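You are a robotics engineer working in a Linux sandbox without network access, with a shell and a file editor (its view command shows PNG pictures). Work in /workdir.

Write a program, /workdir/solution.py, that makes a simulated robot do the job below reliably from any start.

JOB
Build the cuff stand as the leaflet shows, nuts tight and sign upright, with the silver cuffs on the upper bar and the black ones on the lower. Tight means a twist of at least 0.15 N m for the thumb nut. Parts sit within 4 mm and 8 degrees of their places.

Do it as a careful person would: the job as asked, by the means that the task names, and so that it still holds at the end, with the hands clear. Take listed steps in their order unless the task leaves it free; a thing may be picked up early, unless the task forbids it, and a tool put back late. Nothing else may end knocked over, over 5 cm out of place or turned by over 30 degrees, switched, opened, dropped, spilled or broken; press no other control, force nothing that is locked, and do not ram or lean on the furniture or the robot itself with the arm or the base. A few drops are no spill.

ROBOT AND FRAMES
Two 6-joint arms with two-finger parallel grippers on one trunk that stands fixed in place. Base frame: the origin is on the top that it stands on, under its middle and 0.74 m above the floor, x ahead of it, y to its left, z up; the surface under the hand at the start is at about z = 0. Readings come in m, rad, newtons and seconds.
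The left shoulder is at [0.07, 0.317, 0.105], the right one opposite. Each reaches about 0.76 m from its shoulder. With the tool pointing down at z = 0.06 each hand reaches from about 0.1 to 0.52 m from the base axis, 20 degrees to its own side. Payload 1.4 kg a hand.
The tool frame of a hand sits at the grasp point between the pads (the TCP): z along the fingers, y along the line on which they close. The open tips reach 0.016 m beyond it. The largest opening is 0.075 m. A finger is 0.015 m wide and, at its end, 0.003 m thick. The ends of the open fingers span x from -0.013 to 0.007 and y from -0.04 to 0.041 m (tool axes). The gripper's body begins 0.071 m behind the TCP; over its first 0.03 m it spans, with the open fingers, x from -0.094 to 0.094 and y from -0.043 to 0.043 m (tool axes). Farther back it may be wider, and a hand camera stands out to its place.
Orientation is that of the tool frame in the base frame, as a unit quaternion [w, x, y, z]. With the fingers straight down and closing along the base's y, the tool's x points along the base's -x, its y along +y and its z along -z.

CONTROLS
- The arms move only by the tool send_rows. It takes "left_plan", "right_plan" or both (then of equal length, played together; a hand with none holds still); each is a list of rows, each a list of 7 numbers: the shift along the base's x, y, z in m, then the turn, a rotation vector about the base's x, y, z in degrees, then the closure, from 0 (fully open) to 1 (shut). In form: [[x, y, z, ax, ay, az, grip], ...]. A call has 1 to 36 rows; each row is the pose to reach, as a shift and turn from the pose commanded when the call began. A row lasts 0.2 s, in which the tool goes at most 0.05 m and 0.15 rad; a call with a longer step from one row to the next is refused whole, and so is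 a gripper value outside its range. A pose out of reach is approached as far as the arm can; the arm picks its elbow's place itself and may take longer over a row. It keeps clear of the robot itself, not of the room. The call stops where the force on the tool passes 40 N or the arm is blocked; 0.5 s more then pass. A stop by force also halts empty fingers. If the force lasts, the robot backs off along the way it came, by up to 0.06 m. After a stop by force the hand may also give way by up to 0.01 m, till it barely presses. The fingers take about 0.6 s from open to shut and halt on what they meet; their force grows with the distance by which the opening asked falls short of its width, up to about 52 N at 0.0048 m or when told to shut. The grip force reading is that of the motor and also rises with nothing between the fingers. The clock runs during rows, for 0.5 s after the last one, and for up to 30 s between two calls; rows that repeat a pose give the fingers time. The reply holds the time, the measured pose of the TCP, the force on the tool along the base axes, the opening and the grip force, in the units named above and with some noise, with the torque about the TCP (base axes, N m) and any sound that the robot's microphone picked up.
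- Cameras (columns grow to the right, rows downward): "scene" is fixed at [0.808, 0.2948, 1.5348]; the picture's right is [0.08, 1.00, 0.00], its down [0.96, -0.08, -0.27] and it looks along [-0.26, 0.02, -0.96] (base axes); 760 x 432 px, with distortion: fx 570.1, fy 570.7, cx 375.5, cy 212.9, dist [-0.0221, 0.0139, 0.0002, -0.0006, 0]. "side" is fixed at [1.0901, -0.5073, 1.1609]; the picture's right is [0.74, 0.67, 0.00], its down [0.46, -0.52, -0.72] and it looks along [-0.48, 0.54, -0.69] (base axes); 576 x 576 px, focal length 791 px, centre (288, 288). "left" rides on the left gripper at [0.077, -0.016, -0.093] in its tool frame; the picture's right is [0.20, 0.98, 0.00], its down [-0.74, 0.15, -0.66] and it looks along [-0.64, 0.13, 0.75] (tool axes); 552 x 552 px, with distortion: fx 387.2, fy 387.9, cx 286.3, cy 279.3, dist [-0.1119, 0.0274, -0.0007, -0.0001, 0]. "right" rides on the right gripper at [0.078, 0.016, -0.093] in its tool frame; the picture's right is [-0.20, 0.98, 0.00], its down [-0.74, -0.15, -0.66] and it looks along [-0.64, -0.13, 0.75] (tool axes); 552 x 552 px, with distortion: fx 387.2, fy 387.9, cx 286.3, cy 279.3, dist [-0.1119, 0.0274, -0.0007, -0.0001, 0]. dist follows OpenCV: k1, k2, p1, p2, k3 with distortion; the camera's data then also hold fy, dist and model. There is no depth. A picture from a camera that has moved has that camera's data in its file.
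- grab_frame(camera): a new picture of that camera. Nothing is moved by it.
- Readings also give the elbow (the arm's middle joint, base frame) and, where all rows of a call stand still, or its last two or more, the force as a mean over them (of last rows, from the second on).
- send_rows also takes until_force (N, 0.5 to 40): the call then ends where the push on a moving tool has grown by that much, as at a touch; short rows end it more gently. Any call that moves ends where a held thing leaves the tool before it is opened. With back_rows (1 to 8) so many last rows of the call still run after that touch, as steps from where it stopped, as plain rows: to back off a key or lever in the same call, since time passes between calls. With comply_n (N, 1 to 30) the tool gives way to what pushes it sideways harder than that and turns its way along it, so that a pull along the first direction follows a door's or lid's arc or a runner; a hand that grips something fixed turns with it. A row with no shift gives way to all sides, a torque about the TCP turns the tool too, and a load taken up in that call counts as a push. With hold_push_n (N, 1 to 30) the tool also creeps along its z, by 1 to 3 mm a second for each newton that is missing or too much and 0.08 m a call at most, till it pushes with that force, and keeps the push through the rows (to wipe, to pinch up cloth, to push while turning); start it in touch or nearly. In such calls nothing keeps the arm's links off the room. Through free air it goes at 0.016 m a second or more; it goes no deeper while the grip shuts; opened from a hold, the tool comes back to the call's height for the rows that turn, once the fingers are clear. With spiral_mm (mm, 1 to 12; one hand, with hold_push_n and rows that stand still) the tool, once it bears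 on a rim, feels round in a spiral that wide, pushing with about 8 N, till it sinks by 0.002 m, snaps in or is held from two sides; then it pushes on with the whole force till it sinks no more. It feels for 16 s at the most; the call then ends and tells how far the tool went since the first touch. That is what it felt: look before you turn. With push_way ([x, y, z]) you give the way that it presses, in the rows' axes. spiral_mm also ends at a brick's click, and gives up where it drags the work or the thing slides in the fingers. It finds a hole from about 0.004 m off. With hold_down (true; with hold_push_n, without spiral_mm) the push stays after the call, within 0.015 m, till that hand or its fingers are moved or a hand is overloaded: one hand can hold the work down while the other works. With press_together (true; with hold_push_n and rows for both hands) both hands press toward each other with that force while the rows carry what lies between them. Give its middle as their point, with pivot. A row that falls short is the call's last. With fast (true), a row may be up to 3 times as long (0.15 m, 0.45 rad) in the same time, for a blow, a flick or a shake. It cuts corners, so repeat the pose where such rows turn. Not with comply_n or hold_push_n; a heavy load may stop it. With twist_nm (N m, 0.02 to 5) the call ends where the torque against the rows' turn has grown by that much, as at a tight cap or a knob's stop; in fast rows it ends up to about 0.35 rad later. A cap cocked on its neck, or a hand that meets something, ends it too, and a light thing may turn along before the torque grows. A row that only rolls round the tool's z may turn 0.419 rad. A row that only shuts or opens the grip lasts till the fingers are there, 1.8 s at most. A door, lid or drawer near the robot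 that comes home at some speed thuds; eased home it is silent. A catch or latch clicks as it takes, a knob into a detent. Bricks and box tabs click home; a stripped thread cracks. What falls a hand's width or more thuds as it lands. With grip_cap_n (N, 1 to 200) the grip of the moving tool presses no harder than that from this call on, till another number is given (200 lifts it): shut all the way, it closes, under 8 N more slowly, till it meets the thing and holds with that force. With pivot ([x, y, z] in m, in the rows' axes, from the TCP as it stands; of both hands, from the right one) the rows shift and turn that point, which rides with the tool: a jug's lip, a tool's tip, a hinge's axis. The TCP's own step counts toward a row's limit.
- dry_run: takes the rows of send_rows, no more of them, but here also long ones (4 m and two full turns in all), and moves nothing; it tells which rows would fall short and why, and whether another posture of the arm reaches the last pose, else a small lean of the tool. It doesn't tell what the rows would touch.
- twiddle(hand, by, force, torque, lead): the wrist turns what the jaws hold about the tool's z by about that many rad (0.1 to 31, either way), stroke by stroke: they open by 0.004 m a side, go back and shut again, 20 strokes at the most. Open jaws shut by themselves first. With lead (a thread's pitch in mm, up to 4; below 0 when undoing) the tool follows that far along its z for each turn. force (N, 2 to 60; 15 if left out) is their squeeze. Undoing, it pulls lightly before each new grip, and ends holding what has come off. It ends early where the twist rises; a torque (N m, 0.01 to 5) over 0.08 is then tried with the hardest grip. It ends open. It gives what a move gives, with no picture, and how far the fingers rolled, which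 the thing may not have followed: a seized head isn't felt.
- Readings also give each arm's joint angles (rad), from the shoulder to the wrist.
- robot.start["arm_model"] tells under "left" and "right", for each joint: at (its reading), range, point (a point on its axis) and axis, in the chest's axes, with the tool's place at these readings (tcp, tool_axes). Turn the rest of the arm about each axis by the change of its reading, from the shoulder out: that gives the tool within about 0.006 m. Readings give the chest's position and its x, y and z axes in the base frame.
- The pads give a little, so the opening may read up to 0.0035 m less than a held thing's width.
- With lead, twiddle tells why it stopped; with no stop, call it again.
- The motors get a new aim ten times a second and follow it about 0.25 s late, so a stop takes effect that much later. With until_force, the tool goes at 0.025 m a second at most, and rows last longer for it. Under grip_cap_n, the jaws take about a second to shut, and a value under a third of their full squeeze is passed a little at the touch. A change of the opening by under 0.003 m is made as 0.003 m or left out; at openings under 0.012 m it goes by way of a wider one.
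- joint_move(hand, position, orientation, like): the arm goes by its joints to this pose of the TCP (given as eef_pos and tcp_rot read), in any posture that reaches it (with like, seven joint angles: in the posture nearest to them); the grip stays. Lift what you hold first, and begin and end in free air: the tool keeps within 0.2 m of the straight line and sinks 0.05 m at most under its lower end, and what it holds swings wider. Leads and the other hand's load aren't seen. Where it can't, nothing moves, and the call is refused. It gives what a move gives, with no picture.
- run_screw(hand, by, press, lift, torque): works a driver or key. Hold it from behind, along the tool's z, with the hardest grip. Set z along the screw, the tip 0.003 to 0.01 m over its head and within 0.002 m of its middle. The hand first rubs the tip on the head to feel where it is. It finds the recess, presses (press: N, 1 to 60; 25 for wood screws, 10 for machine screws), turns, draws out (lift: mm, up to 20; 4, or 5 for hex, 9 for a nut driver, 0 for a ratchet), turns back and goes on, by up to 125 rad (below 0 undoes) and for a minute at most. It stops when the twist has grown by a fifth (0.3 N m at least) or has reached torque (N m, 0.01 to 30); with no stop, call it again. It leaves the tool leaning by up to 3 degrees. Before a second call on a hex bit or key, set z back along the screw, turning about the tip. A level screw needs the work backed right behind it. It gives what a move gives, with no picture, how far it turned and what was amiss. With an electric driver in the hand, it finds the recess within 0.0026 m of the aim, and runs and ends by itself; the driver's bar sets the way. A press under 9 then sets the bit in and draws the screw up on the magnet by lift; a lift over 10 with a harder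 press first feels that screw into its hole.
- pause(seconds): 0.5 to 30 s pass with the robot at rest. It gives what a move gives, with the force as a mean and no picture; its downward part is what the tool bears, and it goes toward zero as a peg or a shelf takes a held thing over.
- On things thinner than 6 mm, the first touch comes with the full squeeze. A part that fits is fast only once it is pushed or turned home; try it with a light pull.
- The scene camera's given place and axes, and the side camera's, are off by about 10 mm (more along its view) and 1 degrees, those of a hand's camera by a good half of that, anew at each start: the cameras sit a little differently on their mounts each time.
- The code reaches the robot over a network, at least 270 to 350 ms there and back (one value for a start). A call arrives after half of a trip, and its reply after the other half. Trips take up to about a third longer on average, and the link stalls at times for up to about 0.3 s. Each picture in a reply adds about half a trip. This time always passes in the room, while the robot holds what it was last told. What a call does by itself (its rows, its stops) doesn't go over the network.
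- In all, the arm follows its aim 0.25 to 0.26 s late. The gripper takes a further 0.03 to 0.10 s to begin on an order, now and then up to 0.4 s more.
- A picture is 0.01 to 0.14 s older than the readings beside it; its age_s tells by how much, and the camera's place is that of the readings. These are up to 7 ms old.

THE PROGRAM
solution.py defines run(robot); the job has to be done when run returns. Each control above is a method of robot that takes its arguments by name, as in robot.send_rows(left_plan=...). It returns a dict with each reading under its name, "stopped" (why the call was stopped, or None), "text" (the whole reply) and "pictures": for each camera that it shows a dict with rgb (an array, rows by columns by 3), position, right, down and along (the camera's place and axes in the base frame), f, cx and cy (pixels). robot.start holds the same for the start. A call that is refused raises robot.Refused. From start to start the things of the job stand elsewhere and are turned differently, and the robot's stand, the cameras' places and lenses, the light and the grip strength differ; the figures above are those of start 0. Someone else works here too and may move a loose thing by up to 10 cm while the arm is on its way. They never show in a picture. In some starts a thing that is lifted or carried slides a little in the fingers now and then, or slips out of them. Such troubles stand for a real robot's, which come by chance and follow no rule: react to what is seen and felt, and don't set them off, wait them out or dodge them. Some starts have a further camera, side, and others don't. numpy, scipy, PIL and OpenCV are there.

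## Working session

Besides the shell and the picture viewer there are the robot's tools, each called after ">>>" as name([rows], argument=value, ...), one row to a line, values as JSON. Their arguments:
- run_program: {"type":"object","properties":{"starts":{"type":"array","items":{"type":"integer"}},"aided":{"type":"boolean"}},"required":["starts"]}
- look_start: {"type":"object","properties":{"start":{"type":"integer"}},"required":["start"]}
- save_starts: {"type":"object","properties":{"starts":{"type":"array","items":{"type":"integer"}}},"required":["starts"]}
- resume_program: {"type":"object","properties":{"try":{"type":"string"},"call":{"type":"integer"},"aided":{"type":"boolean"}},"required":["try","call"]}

Start 0 reads:
time: 0.0
left_eef_pos: [0.1582, 0.5391, 0.132]
left_tcp_rot: [-0.003, -0.002, 1.0, 0.003]
left_contact_force: [0.6, 1.1, 0.3]
left_torque: [0.04, 0.01, 0.0]
left_width: 0.0751
left_grip_force: 0.1
left_joint angles: [-1.03, 0.021, 0.0, 1.778, 1.34, 1.58, -1.026]
left_elbow: [0.0729, 0.322, 0.369]
right_eef_pos: [0.3991, -0.2977, 0.1313]
right_tcp_rot: [0.003, 0.003, 1.0, 0.002]
right_contact_force: [-0.2, 0.5, 0.8]
right_torque: [0.0, -0.01, -0.01]
right_width: 0.0751
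right_grip_force: 0.0
right_joint angles: [0.003, 0.433, 0.0, 1.271, 1.433, 1.567, 0.009]
right_elbow: [0.191, -0.3, 0.3447]
chest position: [0.0001, -0.0001, 0.1049]
chest axes: [[1.0, 0.0, 0.0], [0.0, 1.0, 0.0], [0.0, 0.0, 1.0]]
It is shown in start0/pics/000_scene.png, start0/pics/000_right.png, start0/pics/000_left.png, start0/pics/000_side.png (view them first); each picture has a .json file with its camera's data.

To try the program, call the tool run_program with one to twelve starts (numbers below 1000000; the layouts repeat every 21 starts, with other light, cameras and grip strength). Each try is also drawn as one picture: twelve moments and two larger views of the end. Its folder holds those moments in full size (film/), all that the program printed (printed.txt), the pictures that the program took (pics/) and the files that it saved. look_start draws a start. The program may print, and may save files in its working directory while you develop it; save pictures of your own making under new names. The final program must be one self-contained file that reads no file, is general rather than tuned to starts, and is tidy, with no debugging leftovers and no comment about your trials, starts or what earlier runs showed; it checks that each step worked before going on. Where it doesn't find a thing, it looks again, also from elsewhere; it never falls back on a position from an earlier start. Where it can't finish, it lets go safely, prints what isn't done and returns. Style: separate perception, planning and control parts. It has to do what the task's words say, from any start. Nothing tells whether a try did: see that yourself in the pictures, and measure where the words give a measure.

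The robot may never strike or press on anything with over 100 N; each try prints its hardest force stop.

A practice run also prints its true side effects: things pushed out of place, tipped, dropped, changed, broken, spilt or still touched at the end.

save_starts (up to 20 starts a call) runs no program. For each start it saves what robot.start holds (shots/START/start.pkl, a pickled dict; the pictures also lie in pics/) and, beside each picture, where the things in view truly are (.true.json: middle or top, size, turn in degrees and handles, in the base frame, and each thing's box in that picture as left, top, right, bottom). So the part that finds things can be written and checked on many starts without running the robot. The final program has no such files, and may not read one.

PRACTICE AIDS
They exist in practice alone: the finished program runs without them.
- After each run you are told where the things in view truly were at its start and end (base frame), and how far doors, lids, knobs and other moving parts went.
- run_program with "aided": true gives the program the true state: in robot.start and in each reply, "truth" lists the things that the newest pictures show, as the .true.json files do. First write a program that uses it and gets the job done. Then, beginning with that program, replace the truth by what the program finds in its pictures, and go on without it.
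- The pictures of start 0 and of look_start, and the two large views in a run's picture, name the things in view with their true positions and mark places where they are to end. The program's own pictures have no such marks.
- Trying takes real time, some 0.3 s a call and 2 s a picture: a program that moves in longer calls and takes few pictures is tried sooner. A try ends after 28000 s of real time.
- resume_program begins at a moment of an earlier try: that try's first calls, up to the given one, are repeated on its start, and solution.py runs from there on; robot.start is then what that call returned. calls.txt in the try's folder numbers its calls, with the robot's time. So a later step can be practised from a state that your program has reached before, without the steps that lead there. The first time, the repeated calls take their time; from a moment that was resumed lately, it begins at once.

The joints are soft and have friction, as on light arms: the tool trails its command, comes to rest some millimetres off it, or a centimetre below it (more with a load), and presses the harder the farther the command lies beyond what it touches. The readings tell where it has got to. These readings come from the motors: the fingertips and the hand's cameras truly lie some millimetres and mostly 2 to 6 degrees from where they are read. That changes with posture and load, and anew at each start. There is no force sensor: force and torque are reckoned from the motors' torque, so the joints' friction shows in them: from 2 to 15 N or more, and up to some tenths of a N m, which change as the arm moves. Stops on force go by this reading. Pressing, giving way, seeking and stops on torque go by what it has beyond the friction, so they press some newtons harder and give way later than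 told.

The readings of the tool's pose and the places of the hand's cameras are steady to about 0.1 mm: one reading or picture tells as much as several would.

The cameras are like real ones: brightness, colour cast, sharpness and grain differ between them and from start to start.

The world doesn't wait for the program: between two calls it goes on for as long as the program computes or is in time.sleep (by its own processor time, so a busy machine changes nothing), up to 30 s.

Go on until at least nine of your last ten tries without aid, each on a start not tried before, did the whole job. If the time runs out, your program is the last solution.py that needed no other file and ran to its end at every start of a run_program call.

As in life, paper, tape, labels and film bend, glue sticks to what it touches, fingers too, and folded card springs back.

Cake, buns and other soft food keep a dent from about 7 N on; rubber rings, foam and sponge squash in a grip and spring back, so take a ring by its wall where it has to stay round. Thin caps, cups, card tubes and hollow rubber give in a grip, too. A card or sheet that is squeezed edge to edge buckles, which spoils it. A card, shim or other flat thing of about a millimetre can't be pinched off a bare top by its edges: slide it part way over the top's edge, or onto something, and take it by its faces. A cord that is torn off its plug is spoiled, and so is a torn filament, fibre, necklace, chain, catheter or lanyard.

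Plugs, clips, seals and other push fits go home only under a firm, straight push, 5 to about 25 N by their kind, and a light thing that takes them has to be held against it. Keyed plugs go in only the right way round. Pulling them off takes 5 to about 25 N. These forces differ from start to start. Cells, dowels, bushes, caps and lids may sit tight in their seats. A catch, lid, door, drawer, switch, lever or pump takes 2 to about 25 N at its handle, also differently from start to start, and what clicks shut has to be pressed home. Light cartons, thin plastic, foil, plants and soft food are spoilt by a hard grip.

```bash
cd /workdir; ls -laR . | head -60; for f in start0/pics/*.json; do echo $f; cat $f; echo; done; nproc; free -g; python3 -c "import cv2, scipy, numpy; print(cv2.__version__, scipy.__version__, numpy.__version__)"
```

```text
.:
total 16
drwxr-xr-x  4 agent agent 4096 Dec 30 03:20 .
drwxr-xr-x 22 root  root  4096 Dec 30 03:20 ..
drwxr-xr-x  2 agent agent 4096 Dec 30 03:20 pics
drwxr-xr-x  3 agent agent 4096 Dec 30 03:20 start0

./pics:
total 8
drwxr-xr-x 2 agent agent 4096 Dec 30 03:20 .
drwxr-xr-x 4 agent agent 4096 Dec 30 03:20 ..

./start0:
total 12
drwxr-xr-x 3 agent agent 4096 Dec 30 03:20 .
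drwxr-xr-x 4 agent agent 4096 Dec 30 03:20 ..
drwxr-xr-x 2 agent agent 4096 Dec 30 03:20 pics

./start0/pics:
total 1788
drwxr-xr-x 2 agent agent   4096 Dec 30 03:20 .
drwxr-xr-x 3 agent agent   4096 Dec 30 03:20 ..
-rw-r--r-- 1 agent agent    278 Jan  1  1970 000_left.json
-rw-r--r-- 1 agent agent 460959 Jan  1  1970 000_left.png
-rw-r--r-- 1 agent agent    278 Jan  1  1970 000_right.json
-rw-r--r-- 1 agent agent 408137 Jan  1  1970 000_right.png
-rw-r--r-- 1 agent agent    275 Jan  1  1970 000_scene.json
-rw-r--r-- 1 agent agent 504083 Jan  1  1970 000_scene.png
-rw-r--r-- 1 agent agent    195 Jan  1  1970 000_side.json
-rw-r--r-- 1 agent agent 425212 Jan  1  1970 000_side.png
start0/pics/000_left.json
{"position": [0.0819, 0.5217, 0.2258], "right": [-0.2062, 0.9785, 0.0079], "down": [0.7424, 0.1511, 0.6527], "along": [0.6375, 0.1404, -0.7576], "f": 387.2, "cx": 286.3, "cy": 279.3, "fy": 387.9, "dist": [-0.1119, 0.0274, -0.0007, -0.0001, 0], "model": "radial", "age_s": 0.034}
start0/pics/000_right.json
{"position": [0.3203, -0.2806, 0.2237], "right": [0.2073, 0.9783, 0.005], "down": [0.7349, -0.1592, 0.6593], "along": [0.6457, -0.133, -0.7519], "f": 387.2, "cx": 286.3, "cy": 279.3, "fy": 387.9, "dist": [-0.1119, 0.0274, -0.0007, -0.0001, 0], "model": "radial", "age_s": 0.032}
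start0/pics/000_scene.json
{"position": [0.808, 0.2948, 1.5348], "right": [0.0843, 0.9964, 0.0], "down": [0.9607, -0.0813, -0.2656], "along": [-0.2646, 0.0224, -0.9641], "f": 570.1, "cx": 375.5, "cy": 212.9, "fy": 570.7, "dist": [-0.0221, 0.0139, 0.0002, -0.0006, 0], "model": "radial", "age_s": 0.121}
start0/pics/000_side.json
{"position": [1.0901, -0.5073, 1.1609], "right": [0.7433, 0.669, 0.0], "down": [0.464, -0.5155, -0.7204], "along": [-0.4819, 0.5355, -0.6936], "f": 791.3, "cx": 288.0, "cy": 288.0, "age_s": 0.11}
2
               total        used        free      shared  buff/cache   available
Mem:               3           0           3           0           0           3
Swap:              0           0           0
4.12.0 1.16.1 2.3.5
```

View /workdir/start0/pics/000_scene.png

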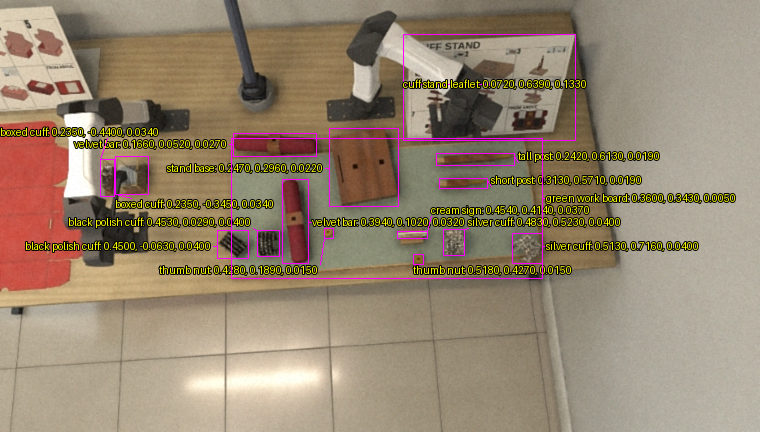

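View /workdir/start0/pics/000_right.png

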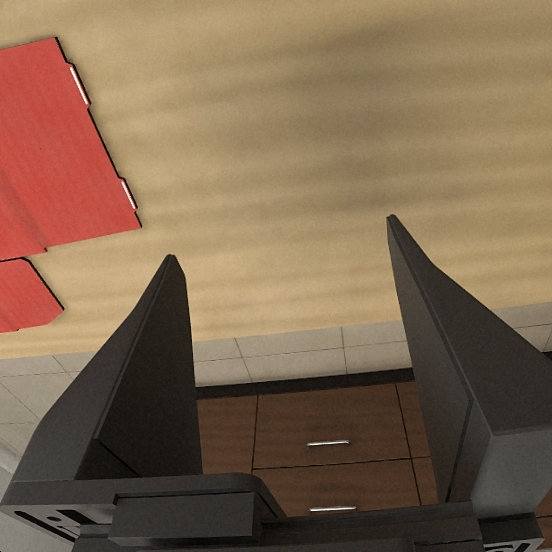

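View /workdir/start0/pics/000_left.png

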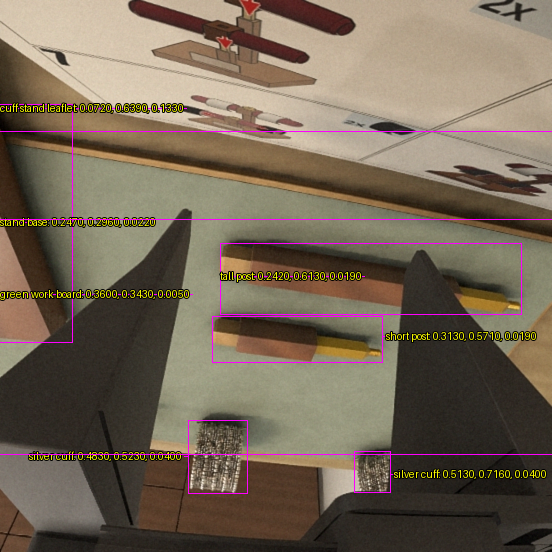

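View /workdir/start0/pics/000_side.png

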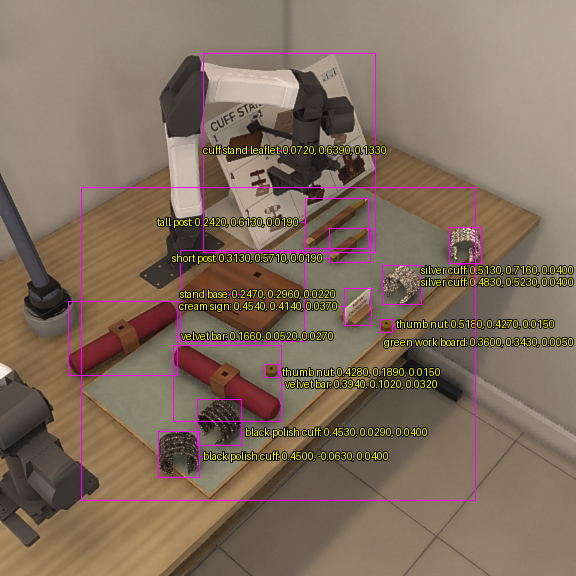

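>>> save_starts(starts=[0,1,2,3,4,5,6,7,8,9,10,11,12,13,14,15,16,17,18,19])

```text
shots/0: start.pkl, pics/000_scene.true.json, pics/000_right.true.json, pics/000_left.true.json, pics/000_side.true.json
shots/1: start.pkl, pics/000_scene.true.json, pics/000_right.true.json, pics/000_left.true.json, pics/000_side.true.json
shots/2: start.pkl, pics/000_scene.true.json, pics/000_right.true.json, pics/000_left.true.json, pics/000_side.true.json
shots/3: start.pkl, pics/000_scene.true.json, pics/000_right.true.json, pics/000_left.true.json, pics/000_side.true.json
shots/4: start.pkl, pics/000_scene.true.json, pics/000_right.true.json, pics/000_left.true.json, pics/000_side.true.json
shots/5: start.pkl, pics/000_scene.true.json, pics/000_right.true.json, pics/000_left.true.json, pics/000_side.true.json
shots/6: start.pkl, pics/000_scene.true.json, pics/000_right.true.json, pics/000_left.true.json, pics/000_side.true.json
shots/7: start.pkl, pics/000_scene.true.json, pics/000_right.true.json, pics/000_left.true.json, pics/000_side.true.json
shots/8: start.pkl, pics/000_scene.true.json, pics/000_right.true.json, pics/000_left.true.json, pics/000_side.true.json
shots/9: start.pkl, pics/000_scene.true.json, pics/000_right.true.json, pics/000_left.true.json, pics/000_side.true.json
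shots/10: start.pkl, pics/000_scene.true.json, pics/000_right.true.json, pics/000_left.true.json, pics/000_side.true.json
shots/11: start.pkl, pics/000_scene.true.json, pics/000_right.true.json, pics/000_left.true.json, pics/000_side.true.json
shots/12: start.pkl, pics/000_scene.true.json, pics/000_right.true.json, pics/000_left.true.json, pics/000_side.true.json
shots/13: start.pkl, pics/000_scene.true.json, pics/000_right.true.json, pics/000_left.true.json, pics/000_side.true.json
shots/14: start.pkl, pics/000_scene.true.json, pics/000_right.true.json, pics/000_left.true.json, pics/000_side.true.json
shots/15: start.pkl, pics/000_scene.true.json, pics/000_right.true.json, pics/000_left.true.json, pics/000_side.true.json
shots/16: start.pkl, pics/000_scene.true.json, pics/000_right.true.json, pics/000_left.true.json, pics/000_side.true.json
shots/17: start.pkl, pics/000_scene.true.json, pics/000_right.true.json, pics/000_left.true.json, pics/000_side.true.json
shots/18: start.pkl, pics/000_scene.true.json, pics/000_right.true.json, pics/000_left.true.json, pics/000_side.true.json
shots/19: start.pkl, pics/000_scene.true.json, pics/000_right.true.json, pics/000_left.true.json, pics/000_side.true.json
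```

>>> look_start(start=1)

```text
time: 0.0
left_eef_pos: [0.3981, 0.2973, 0.1343]
left_tcp_rot: [0.001, -0.002, 1.0, -0.002]
left_contact_force: [-0.7, -0.2, 0.1]
left_torque: [-0.02, 0.01, 0.03]
left_width: 0.075
left_grip_force: 0.1
left_joint angles: [0.005, 0.436, 0.0, 1.255, 1.449, 1.567, 0.009]
left_elbow: [0.1909, 0.2989, 0.344]
right_eef_pos: [0.3982, -0.2978, 0.1312]
right_tcp_rot: [0.001, 0.003, 1.0, 0.002]
right_contact_force: [-0.6, -0.1, 0.0]
right_torque: [-0.01, 0.03, 0.01]
right_width: 0.075
right_grip_force: 0.0
right_joint angles: [0.003, 0.433, 0.0, 1.271, 1.435, 1.567, 0.009]
right_elbow: [0.191, -0.2989, 0.3448]
chest position: [-0.0001, -0.0, 0.1049]
chest axes: [[1.0, 0.0, 0.0], [0.0, 1.0, 0.0], [0.0, 0.0, 1.0]]
pictures: runs/002_start1/pics/000_scene.png, runs/002_start1/pics/000_right.png, runs/002_start1/pics/000_left.png, runs/002_start1/pics/000_side.png
```

```bash
cd /workdir; ls shots/0 shots/0/pics shots/1/pics; cat shots/0/pics/000_scene.true.json | python3 -m json.tool | head -150; python3 -c "
import pickle
d=pickle.load(open('shots/0/start.pkl','rb'))
for k,v in d.items():
    if k=='pictures':
        for c,p in v.items(): print(c,{a:(b if a!='rgb' else b.shape) for a,b in p.items()})
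    else: print(k,repr(v))
"
```

```text
shots/0:
pics
start.pkl

shots/0/pics:
000_left.json
000_left.png
000_left.true.json
000_right.json
000_right.png
000_right.true.json
000_scene.json
000_scene.png
000_scene.true.json
000_side.json
000_side.png
000_side.true.json

shots/1/pics:
000_left.json
000_left.png
000_left.true.json
000_right.json
000_right.png
000_right.true.json
000_scene.json
000_scene.png
000_scene.true.json
000_side.json
000_side.png
000_side.true.json
{
    "time_s": 0.0,
    "things": [
        {
            "name": "stand base",
            "centre": [
                0.247,
                0.296,
                0.022
            ],
            "size": [
                0.2,
                0.156,
                0.026
            ],
            "yaw": 7.0,
            "tilt": 0,
            "foot_top_z": [
                0.009,
                0.035
            ],
            "box": [
                329,
                128,
                398,
                206
            ]
        },
        {
            "name": "short post",
            "centre": [
                0.313,
                0.571,
                0.019
            ],
            "size": [
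                0.02,
                0.02,
                0.135
            ],
            "yaw": -63.0,
            "tilt": 90,
            "foot_top_z": [
                0.009,
                0.029
            ],
            "box": [
                439,
                178,
                487,
                188
            ]
        },
        {
            "name": "velvet bar",
            "centre": [
                0.166,
                0.052,
                0.027
            ],
            "size": [
                0.228,
                0.046,
                0.046
            ],
            "yaw": 84.0,
            "tilt": 12,
            "foot_top_z": [
                0.0,
                0.054
            ],
            "box": [
                233,
                133,
                316,
                156
            ]
        },
        {
            "name": "black polish cuff",
            "centre": [
                0.45,
                -0.063,
                0.04
            ],
            "size": [
                0.045,
                0.065,
                0.062
            ],
            "yaw": 140.0,
            "tilt": 0,
            "foot_top_z": [
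                0.009,
                0.071
            ],
            "box": [
                217,
                230,
                248,
                258
            ]
        },
        {
            "name": "black polish cuff",
            "centre": [
                0.453,
                0.029,
                0.04
            ],
            "size": [
                0.045,
                0.065,
                0.062
            ],
            "yaw": 91.0,
            "tilt": 0,
            "foot_top_z": [
                0.009,
                0.071
            ],
            "box": [
                257,
                230,
                279,
                256
            ]
        },
        {
            "name": "tall post",
            "centre": [
                0.242,
                0.613,
                0.019
            ],
            "size": [
                0.02,
                0.02,
                0.22
            ],
            "yaw": -7.0,
            "tilt": 90,
            "foot_top_z": [
                0.009,
                0.029
            ],
            "box": [
                436,
                153,
                514,
stopped None
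text 'time: 0.0\nleft_eef_pos: [0.1582, 0.5391, 0.132]\nleft_tcp_rot: [-0.003, -0.002, 1.0, 0.003]\nleft_contact_force: [0.6, 1.1, 0.3]\nleft_torque: [0.04, 0.01, 0.0]\nleft_width: 0.0751\nleft_grip_force: 0.1\nleft_joint angles: [-1.03, 0.021, 0.0, 1.778, 1.34, 1.58, -1.026]\nleft_elbow: [0.0729, 0.322, 0.369]\nright_eef_pos: [0.3991, -0.2977, 0.1313]\nright_tcp_rot: [0.003, 0.003, 1.0, 0.002]\nright_contact_force: [-0.2, 0.5, 0.8]\nright_torque: [0.0, -0.01, -0.01]\nright_width: 0.0751\nright_grip_force: 0.0\nright_joint angles: [0.003, 0.433, 0.0, 1.271, 1.433, 1.567, 0.009]\nright_elbow: [0.191, -0.3, 0.3447]\nchest position: [0.0001, -0.0001, 0.1049]\nchest axes: [[1.0, 0.0, 0.0], [0.0, 1.0, 0.0], [0.0, 0.0, 1.0]]'
time 0.0
left_eef_pos [0.1582, 0.5391, 0.132]
left_tcp_rot [-0.003, -0.002, 1.0, 0.003]
left_contact_force [0.6, 1.1, 0.3]
left_torque [0.04, 0.01, 0.0]
left_width 0.0751
left_grip_force 0.1
left_joint angles [-1.03, 0.021, 0.0, 1.778, 1.34, 1.58, -1.026]
left_elbow [0.0729, 0.322, 0.369]
right_eef_pos [0.3991, -0.2977, 0.1313]
right_tcp_rot [0.003, 0.003, 1.0, 0.002]
right_contact_force [-0.2, 0.5, 0.8]
right_torque [0.0, -0.01, -0.01]
right_width 0.0751
right_grip_force 0.0
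right_joint angles [0.003, 0.433, 0.0, 1.271, 1.433, 1.567, 0.009]
right_elbow [0.191, -0.3, 0.3447]
chest position [0.0001, -0.0001, 0.1049]
chest axes [[1.0, 0.0, 0.0], [0.0, 1.0, 0.0], [0.0, 0.0, 1.0]]
scene {'position': array([0.808 , 0.2948, 1.5348]), 'right': array([0.0843, 0.9964, 0.    ]), 'down': array([ 0.9607, -0.0813, -0.2656]), 'along': array([-0.2646,  0.0224, -0.9641]), 'f': 570.1, 'cx': 375.5, 'cy': 212.9, 'fy': 570.7, 'dist': array([-0.0221,  0.0139,  0.0002, -0.0006,  0.    ]), 'model': 'radial', 'age_s': 0.121, 'rgb': (432, 760, 3)}
right {'position': array([ 0.3203, -0.2806,  0.2237]), 'right': array([0.2073, 0.9783, 0.005 ]), 'down': array([ 0.7349, -0.1592,  0.6593]), 'along': array([ 0.6457, -0.133 , -0.7519]), 'f': 387.2, 'cx': 286.3, 'cy': 279.3, 'fy': 387.9, 'dist': array([-1.119e-01,  2.740e-02, -7.000e-04, -1.000e-04,  0.000e+00]), 'model': 'radial', 'age_s': 0.032, 'rgb': (552, 552, 3)}
left {'position': array([0.0819, 0.5217, 0.2258]), 'right': array([-0.2062,  0.9785,  0.0079]), 'down': array([0.7424, 0.1511, 0.6527]), 'along': array([ 0.6375,  0.1404, -0.7576]), 'f': 387.2, 'cx': 286.3, 'cy': 279.3, 'fy': 387.9, 'dist': array([-1.119e-01,  2.740e-02, -7.000e-04, -1.000e-04,  0.000e+00]), 'model': 'radial', 'age_s': 0.034, 'rgb': (552, 552, 3)}
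side {'position': array([ 1.0901, -0.5073,  1.1609]), 'right': array([0.7433, 0.669 , 0.    ]), 'down': array([ 0.464 , -0.5155, -0.7204]), 'along': array([-0.4819,  0.5355, -0.6936]), 'f': 791.3, 'cx': 288.0, 'cy': 288.0, 'age_s': 0.11, 'rgb': (576, 576, 3)}
arm_model {'left': {'at': [-1.02974, 0.02129, 0.0, 1.77797, 1.34041, 1.579, -1.0266], 'range': [[-2.58309, 3.01942], [-1.53589, 2.05949], [0.0, 0.0], [0.03491, 3.05433], [-1.53589, 1.53589], [0.03491, 3.10669], [-2.05949, 2.05949]], 'point': [[0.06, 0.3, -0.0409], [0.0703, 0.3171, 0.0], [0.0703, 0.3171, 0.0], [0.0732, 0.3219, 0.264], [0.2031, 0.5381, 0.267], [0.2235, 0.5721, 0.1931], [0.2029, 0.5385, 0.1577]], 'axis': [[0.0, 0.0, -1.0], [-0.8572, 0.515, 0.0], [0.0, 0.0, 0.0], [-0.8572, 0.515, 0.0], [-0.8572, 0.515, 0.0], [0.515, 0.8572, 0.0021], [0.0059, -0.0061, 1.0]], 'slides': [False, False, False, False, False, False, False], 'tcp': [0.1582, 0.5392, 0.0269], 'tool_axes': [[-1.0, -0.0032, 0.0059], [-0.0032, 1.0, 0.0061], [-0.0059, 0.0061, -1.0]]}, 'right': {'at': [0.00349, 0.43337, 0.0, 1.27025, 1.43292, 1.56713, 0.00838], 'range': [[-2.58309, 3.01942], [-1.53589, 2.05949], [0.0, 0.0], [0.03491, 3.05433], [-1.53589, 1.53589], [0.03491, 3.10669], [-2.05949, 2.05949]], 'point': [[0.06, -0.3, -0.0409], [0.08, -0.2999, 0.0], [0.08, -0.2999, 0.0], [0.1908, -0.2995, 0.2396], [0.4416, -0.2986, 0.2667], [0.4815, -0.2985, 0.1929], [0.4422, -0.2985, 0.1574]], 'axis': [[0.0, 0.0, 1.0], [-0.0036, 1.0, 0.0], [0.0, 0.0, 0.0], [-0.0036, 1.0, 0.0], [-0.0036, 1.0, 0.0], [-1.0, -0.0036, -0.0052], [0.0052, 0.0036, -1.0]], 'slides': [False, False, False, False, False, False, False], 'tcp': [0.3989, -0.2978, 0.0262], 'tool_axes': [[-1.0, 0.0049, -0.0051], [0.0048, 1.0, 0.0036], [0.0052, 0.0036, -1.0]]}}
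```

View /workdir/runs/002_start1/pics/000_scene.png

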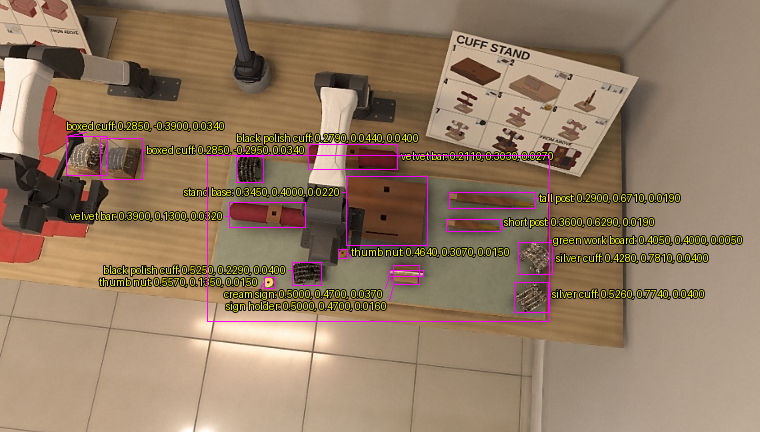

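View /workdir/runs/002_start1/pics/000_side.png

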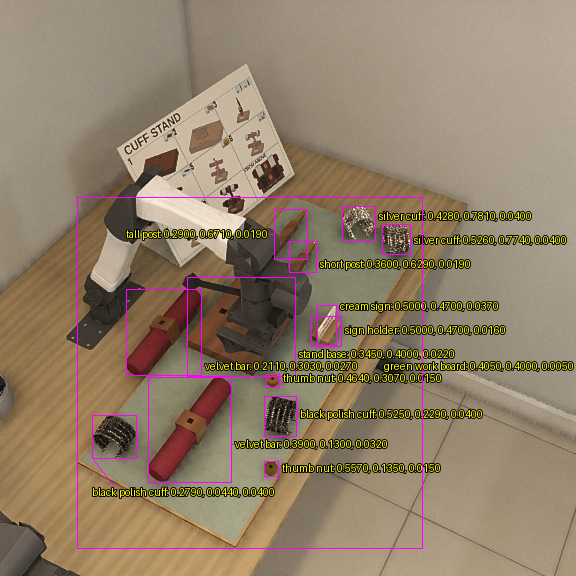

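>>> save_starts(starts=[20,21,22,23,24,25,26,27,28,29,30,31,32,33,34,35,36,37,38,39])

```text
shots/20: start.pkl, pics/000_scene.true.json, pics/000_right.true.json, pics/000_left.true.json, pics/000_side.true.json
shots/21: start.pkl, pics/000_scene.true.json, pics/000_right.true.json, pics/000_left.true.json, pics/000_side.true.json
shots/22: start.pkl, pics/000_scene.true.json, pics/000_right.true.json, pics/000_left.true.json, pics/000_side.true.json
shots/23: start.pkl, pics/000_scene.true.json, pics/000_right.true.json, pics/000_left.true.json, pics/000_side.true.json
shots/24: start.pkl, pics/000_scene.true.json, pics/000_right.true.json, pics/000_left.true.json, pics/000_side.true.json
shots/25: start.pkl, pics/000_scene.true.json, pics/000_right.true.json, pics/000_left.true.json, pics/000_side.true.json
shots/26: start.pkl, pics/000_scene.true.json, pics/000_right.true.json, pics/000_left.true.json, pics/000_side.true.json
shots/27: start.pkl, pics/000_scene.true.json, pics/000_right.true.json, pics/000_left.true.json, pics/000_side.true.json
shots/28: start.pkl, pics/000_scene.true.json, pics/000_right.true.json, pics/000_left.true.json, pics/000_side.true.json
shots/29: start.pkl, pics/000_scene.true.json, pics/000_right.true.json, pics/000_left.true.json, pics/000_side.true.json
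shots/30: start.pkl, pics/000_scene.true.json, pics/000_right.true.json, pics/000_left.true.json, pics/000_side.true.json
shots/31: start.pkl, pics/000_scene.true.json, pics/000_right.true.json, pics/000_left.true.json, pics/000_side.true.json
shots/32: start.pkl, pics/000_scene.true.json, pics/000_right.true.json, pics/000_left.true.json, pics/000_side.true.json
shots/33: start.pkl, pics/000_scene.true.json, pics/000_right.true.json, pics/000_left.true.json, pics/000_side.true.json
shots/34: start.pkl, pics/000_scene.true.json, pics/000_right.true.json, pics/000_left.true.json, pics/000_side.true.json
shots/35: start.pkl, pics/000_scene.true.json, pics/000_right.true.json, pics/000_left.true.json, pics/000_side.true.json
shots/36: start.pkl, pics/000_scene.true.json, pics/000_right.true.json, pics/000_left.true.json, pics/000_side.true.json
shots/37: start.pkl, pics/000_scene.true.json, pics/000_right.true.json, pics/000_left.true.json, pics/000_side.true.json
shots/38: start.pkl, pics/000_scene.true.json, pics/000_right.true.json, pics/000_left.true.json, pics/000_side.true.json
shots/39: start.pkl, pics/000_scene.true.json, pics/000_right.true.json, pics/000_left.true.json, pics/000_side.true.json
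```

```bash
cd /workdir; mkdir -p dev; cat > dev/truth.py <<'E'
import json,glob,pickle,sys
import numpy as np
def things(s):
    out=[]
    for f in sorted(glob.glob(f'/workdir/shots/{s}/pics/*.true.json')):
        for t in json.load(open(f))['things']:
            if not any(o['name']==t['name'] and o['centre']==t['centre'] for o in out): out.append(t)
    return out
def start(s): return pickle.load(open(f'/workdir/shots/{s}/start.pkl','rb'))
if __name__=='__main__':
    for s in map(int,sys.argv[1:]):
        d=start(s)
        print('==',s,d['left_eef_pos'],d['right_eef_pos'],list(d['pictures']), d['pictures']['scene']['position'])
        for t in sorted(things(s),key=lambda t:t['name']):
            print('  ',t['name'],{k:v for k,v in t.items() if k not in('name','box')})
E
python3 dev/truth.py 0 1 2
python3 - <<'E'
import cv2,numpy as np
ims=[cv2.imread(f'/workdir/shots/{s}/pics/000_scene.png') for s in range(20)]
print([i.shape for i in ims])
for k in range(2):
    rows=[np.hstack([cv2.resize(ims[k*10+r*2+c],(760,432)) for c in range(2)]) for r in range(5)]
    cv2.imwrite(f'/workdir/dev/m{k}.png',np.vstack(rows))
E
```

```text
== 0 [0.1582, 0.5391, 0.132] [0.3991, -0.2977, 0.1313] ['scene', 'right', 'left', 'side'] [0.808  0.2948 1.5348]
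   black polish cuff {'centre': [0.45, -0.063, 0.04], 'size': [0.045, 0.065, 0.062], 'yaw': 140.0, 'tilt': 0, 'foot_top_z': [0.009, 0.071]}
   black polish cuff {'centre': [0.453, 0.029, 0.04], 'size': [0.045, 0.065, 0.062], 'yaw': 91.0, 'tilt': 0, 'foot_top_z': [0.009, 0.071]}
   boxed cuff {'centre': [0.235, -0.345, 0.034], 'size': [0.084, 0.058, 0.068], 'yaw': 180.0, 'tilt': 0, 'foot_top_z': [0.0, 0.068]}
   boxed cuff {'centre': [0.235, -0.44, 0.034], 'size': [0.084, 0.058, 0.068], 'yaw': 180.0, 'tilt': 0, 'foot_top_z': [0.0, 0.068]}
   cream sign {'centre': [0.454, 0.414, 0.037], 'size': [0.08, 0.003, 0.045], 'yaw': 91.0, 'tilt': 0, 'foot_top_z': [0.014, 0.059]}
   cuff stand leaflet {'centre': [0.072, 0.639, 0.133], 'size': [0.42, 0.193, 0.265], 'yaw': 89.0, 'tilt': 0, 'foot_top_z': [0.0, 0.265]}
   green work board {'centre': [0.36, 0.343, 0.005], 'size': [0.84, 0.34, 0.009], 'yaw': 91.0, 'tilt': 0, 'foot_top_z': [0.0, 0.009]}
   short post {'centre': [0.313, 0.571, 0.019], 'size': [0.02, 0.02, 0.135], 'yaw': -63.0, 'tilt': 90, 'foot_top_z': [0.009, 0.029]}
   silver cuff {'centre': [0.483, 0.523, 0.04], 'size': [0.045, 0.065, 0.062], 'yaw': 90.0, 'tilt': 0, 'foot_top_z': [0.009, 0.071]}
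   silver cuff {'centre': [0.513, 0.716, 0.04], 'size': [0.045, 0.065, 0.062], 'yaw': -57.0, 'tilt': 0, 'foot_top_z': [0.009, 0.071]}
   stand base {'centre': [0.247, 0.296, 0.022], 'size': [0.2, 0.156, 0.026], 'yaw': 7.0, 'tilt': 0, 'foot_top_z': [0.009, 0.035]}
   tall post {'centre': [0.242, 0.613, 0.019], 'size': [0.02, 0.02, 0.22], 'yaw': -7.0, 'tilt': 90, 'foot_top_z': [0.009, 0.029]}
   thumb nut {'centre': [0.518, 0.427, 0.015], 'size': [0.024, 0.023, 0.012], 'yaw': -145.0, 'tilt': 0, 'foot_top_z': [0.009, 0.021]}
   thumb nut {'centre': [0.428, 0.189, 0.015], 'size': [0.024, 0.023, 0.012], 'yaw': -6.0, 'tilt': 0, 'foot_top_z': [0.009, 0.021]}
   velvet bar {'centre': [0.166, 0.052, 0.027], 'size': [0.228, 0.046, 0.046], 'yaw': 84.0, 'tilt': 12, 'foot_top_z': [0.0, 0.054]}
   velvet bar {'centre': [0.394, 0.102, 0.032], 'size': [0.228, 0.046, 0.046], 'yaw': 6.0, 'tilt': 0, 'foot_top_z': [0.009, 0.055]}
== 1 [0.3981, 0.2973, 0.1343] [0.3982, -0.2978, 0.1312] ['scene', 'right', 'left', 'side'] [0.6525 0.4229 1.2464]
   black polish cuff {'centre': [0.525, 0.229, 0.04], 'size': [0.045, 0.065, 0.062], 'yaw': 14.0, 'tilt': 0, 'foot_top_z': [0.009, 0.071]}
   black polish cuff {'centre': [0.279, 0.044, 0.04], 'size': [0.045, 0.065, 0.062], 'yaw': 94.0, 'tilt': 0, 'foot_top_z': [0.009, 0.071]}
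   boxed cuff {'centre': [0.285, -0.295, 0.034], 'size': [0.084, 0.058, 0.068], 'yaw': 180.0, 'tilt': 0, 'foot_top_z': [0.0, 0.068]}
   boxed cuff {'centre': [0.285, -0.39, 0.034], 'size': [0.084, 0.058, 0.068], 'yaw': 180.0, 'tilt': 0, 'foot_top_z': [0.0, 0.068]}
   cream sign {'centre': [0.5, 0.47, 0.037], 'size': [0.08, 0.003, 0.045], 'yaw': 90.0, 'tilt': 0, 'foot_top_z': [0.014, 0.059]}
   green work board {'centre': [0.405, 0.4, 0.005], 'size': [0.84, 0.34, 0.009], 'yaw': 90.0, 'tilt': 0, 'foot_top_z': [0.0, 0.009]}
   short post {'centre': [0.36, 0.629, 0.019], 'size': [0.02, 0.02, 0.135], 'yaw': -72.0, 'tilt': 90, 'foot_top_z': [0.009, 0.029]}
   sign holder {'centre': [0.5, 0.47, 0.016], 'size': [0.06, 0.04, 0.014], 'yaw': 90.0, 'tilt': 0, 'foot_top_z': [0.009, 0.023]}
   silver cuff {'centre': [0.428, 0.781, 0.04], 'size': [0.045, 0.065, 0.062], 'yaw': -44.0, 'tilt': 0, 'foot_top_z': [0.009, 0.071]}
   silver cuff {'centre': [0.526, 0.774, 0.04], 'size': [0.045, 0.065, 0.062], 'yaw': -141.0, 'tilt': 0, 'foot_top_z': [0.009, 0.071]}
   stand base {'centre': [0.345, 0.4, 0.022], 'size': [0.2, 0.156, 0.026], 'yaw': 90.0, 'tilt': 0, 'foot_top_z': [0.009, 0.035]}
   tall post {'centre': [0.29, 0.671, 0.019], 'size': [0.02, 0.02, 0.22], 'yaw': -19.0, 'tilt': 90, 'foot_top_z': [0.009, 0.029]}
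   thumb nut {'centre': [0.464, 0.307, 0.015], 'size': [0.024, 0.023, 0.012], 'yaw': -63.0, 'tilt': 0, 'foot_top_z': [0.009, 0.021]}
   thumb nut {'centre': [0.557, 0.135, 0.015], 'size': [0.024, 0.023, 0.012], 'yaw': -125.0, 'tilt': 0, 'foot_top_z': [0.009, 0.021]}
   velvet bar {'centre': [0.211, 0.303, 0.027], 'size': [0.228, 0.046, 0.046], 'yaw': -89.0, 'tilt': 12, 'foot_top_z': [0.0, 0.055]}
   velvet bar {'centre': [0.39, 0.13, 0.032], 'size': [0.228, 0.046, 0.046], 'yaw': 90.0, 'tilt': 0, 'foot_top_z': [0.009, 0.055]}
== 2 [0.1579, 0.5388, 0.1267] [0.3982, -0.2976, 0.1311] ['scene', 'right', 'left', 'side'] [0.8092 0.3517 1.1968]
   black polish cuff {'centre': [0.524, -0.009, 0.04], 'size': [0.045, 0.065, 0.062], 'yaw': -178.0, 'tilt': 0, 'foot_top_z': [0.009, 0.071]}
   black polish cuff {'centre': [0.521, 0.297, 0.04], 'size': [0.045, 0.065, 0.062], 'yaw': 128.0, 'tilt': 0, 'foot_top_z': [0.009, 0.071]}
   boxed cuff {'centre': [0.235, -0.345, 0.034], 'size': [0.084, 0.058, 0.068], 'yaw': 180.0, 'tilt': 0, 'foot_top_z': [0.0, 0.068]}
   boxed cuff {'centre': [0.235, -0.44, 0.034], 'size': [0.084, 0.058, 0.068], 'yaw': 180.0, 'tilt': 0, 'foot_top_z': [0.0, 0.068]}
   cream sign {'centre': [0.45, 0.42, 0.037], 'size': [0.08, 0.003, 0.045], 'yaw': 90.0, 'tilt': 0, 'foot_top_z': [0.014, 0.059]}
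   cuff stand leaflet {'centre': [0.036, 0.616, 0.133], 'size': [0.42, 0.193, 0.265], 'yaw': 93.0, 'tilt': 0, 'foot_top_z': [0.0, 0.265]}
   green work board {'centre': [0.355, 0.35, 0.005], 'size': [0.84, 0.34, 0.009], 'yaw': 90.0, 'tilt': 0, 'foot_top_z': [0.0, 0.009]}
   short post {'centre': [0.31, 0.579, 0.019], 'size': [0.02, 0.02, 0.135], 'yaw': -71.0, 'tilt': 90, 'foot_top_z': [0.009, 0.029]}
   silver cuff {'centre': [0.452, 0.633, 0.04], 'size': [0.045, 0.065, 0.062], 'yaw': -101.0, 'tilt': 0, 'foot_top_z': [0.009, 0.071]}
   silver cuff {'centre': [0.377, 0.744, 0.04], 'size': [0.045, 0.065, 0.062], 'yaw': -114.0, 'tilt': 0, 'foot_top_z': [0.009, 0.071]}
   stand base {'centre': [0.286, 0.338, 0.022], 'size': [0.2, 0.156, 0.026], 'yaw': -72.0, 'tilt': 0, 'foot_top_z': [0.009, 0.035]}
   tall post {'centre': [0.24, 0.621, 0.019], 'size': [0.02, 0.02, 0.22], 'yaw': -13.0, 'tilt': 90, 'foot_top_z': [0.009, 0.029]}
   thumb nut {'centre': [0.498, 0.498, 0.015], 'size': [0.024, 0.023, 0.012], 'yaw': -150.0, 'tilt': 0, 'foot_top_z': [0.009, 0.021]}
   thumb nut {'centre': [0.52, 0.101, 0.015], 'size': [0.024, 0.023, 0.012], 'yaw': 131.0, 'tilt': 0, 'foot_top_z': [0.009, 0.021]}
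   velvet bar {'centre': [0.19, 0.071, 0.032], 'size': [0.228, 0.046, 0.046], 'yaw': 114.0, 'tilt': 0, 'foot_top_z': [0.009, 0.055]}
   velvet bar {'centre': [0.342, -0.022, 0.032], 'size': [0.228, 0.046, 0.046], 'yaw': 115.0, 'tilt': 0, 'foot_top_z': [0.009, 0.055]}
[(432, 760, 3), (432, 760, 3), (432, 760, 3), (432, 760, 3), (432, 760, 3), (432, 760, 3), (432, 760, 3), (432, 760, 3), (432, 760, 3), (432, 760, 3), (432, 760, 3), (432, 760, 3), (432, 760, 3), (432, 760, 3), (432, 760, 3), (432, 760, 3), (432, 760, 3), (432, 760, 3), (432, 760, 3), (432, 760, 3)]
```

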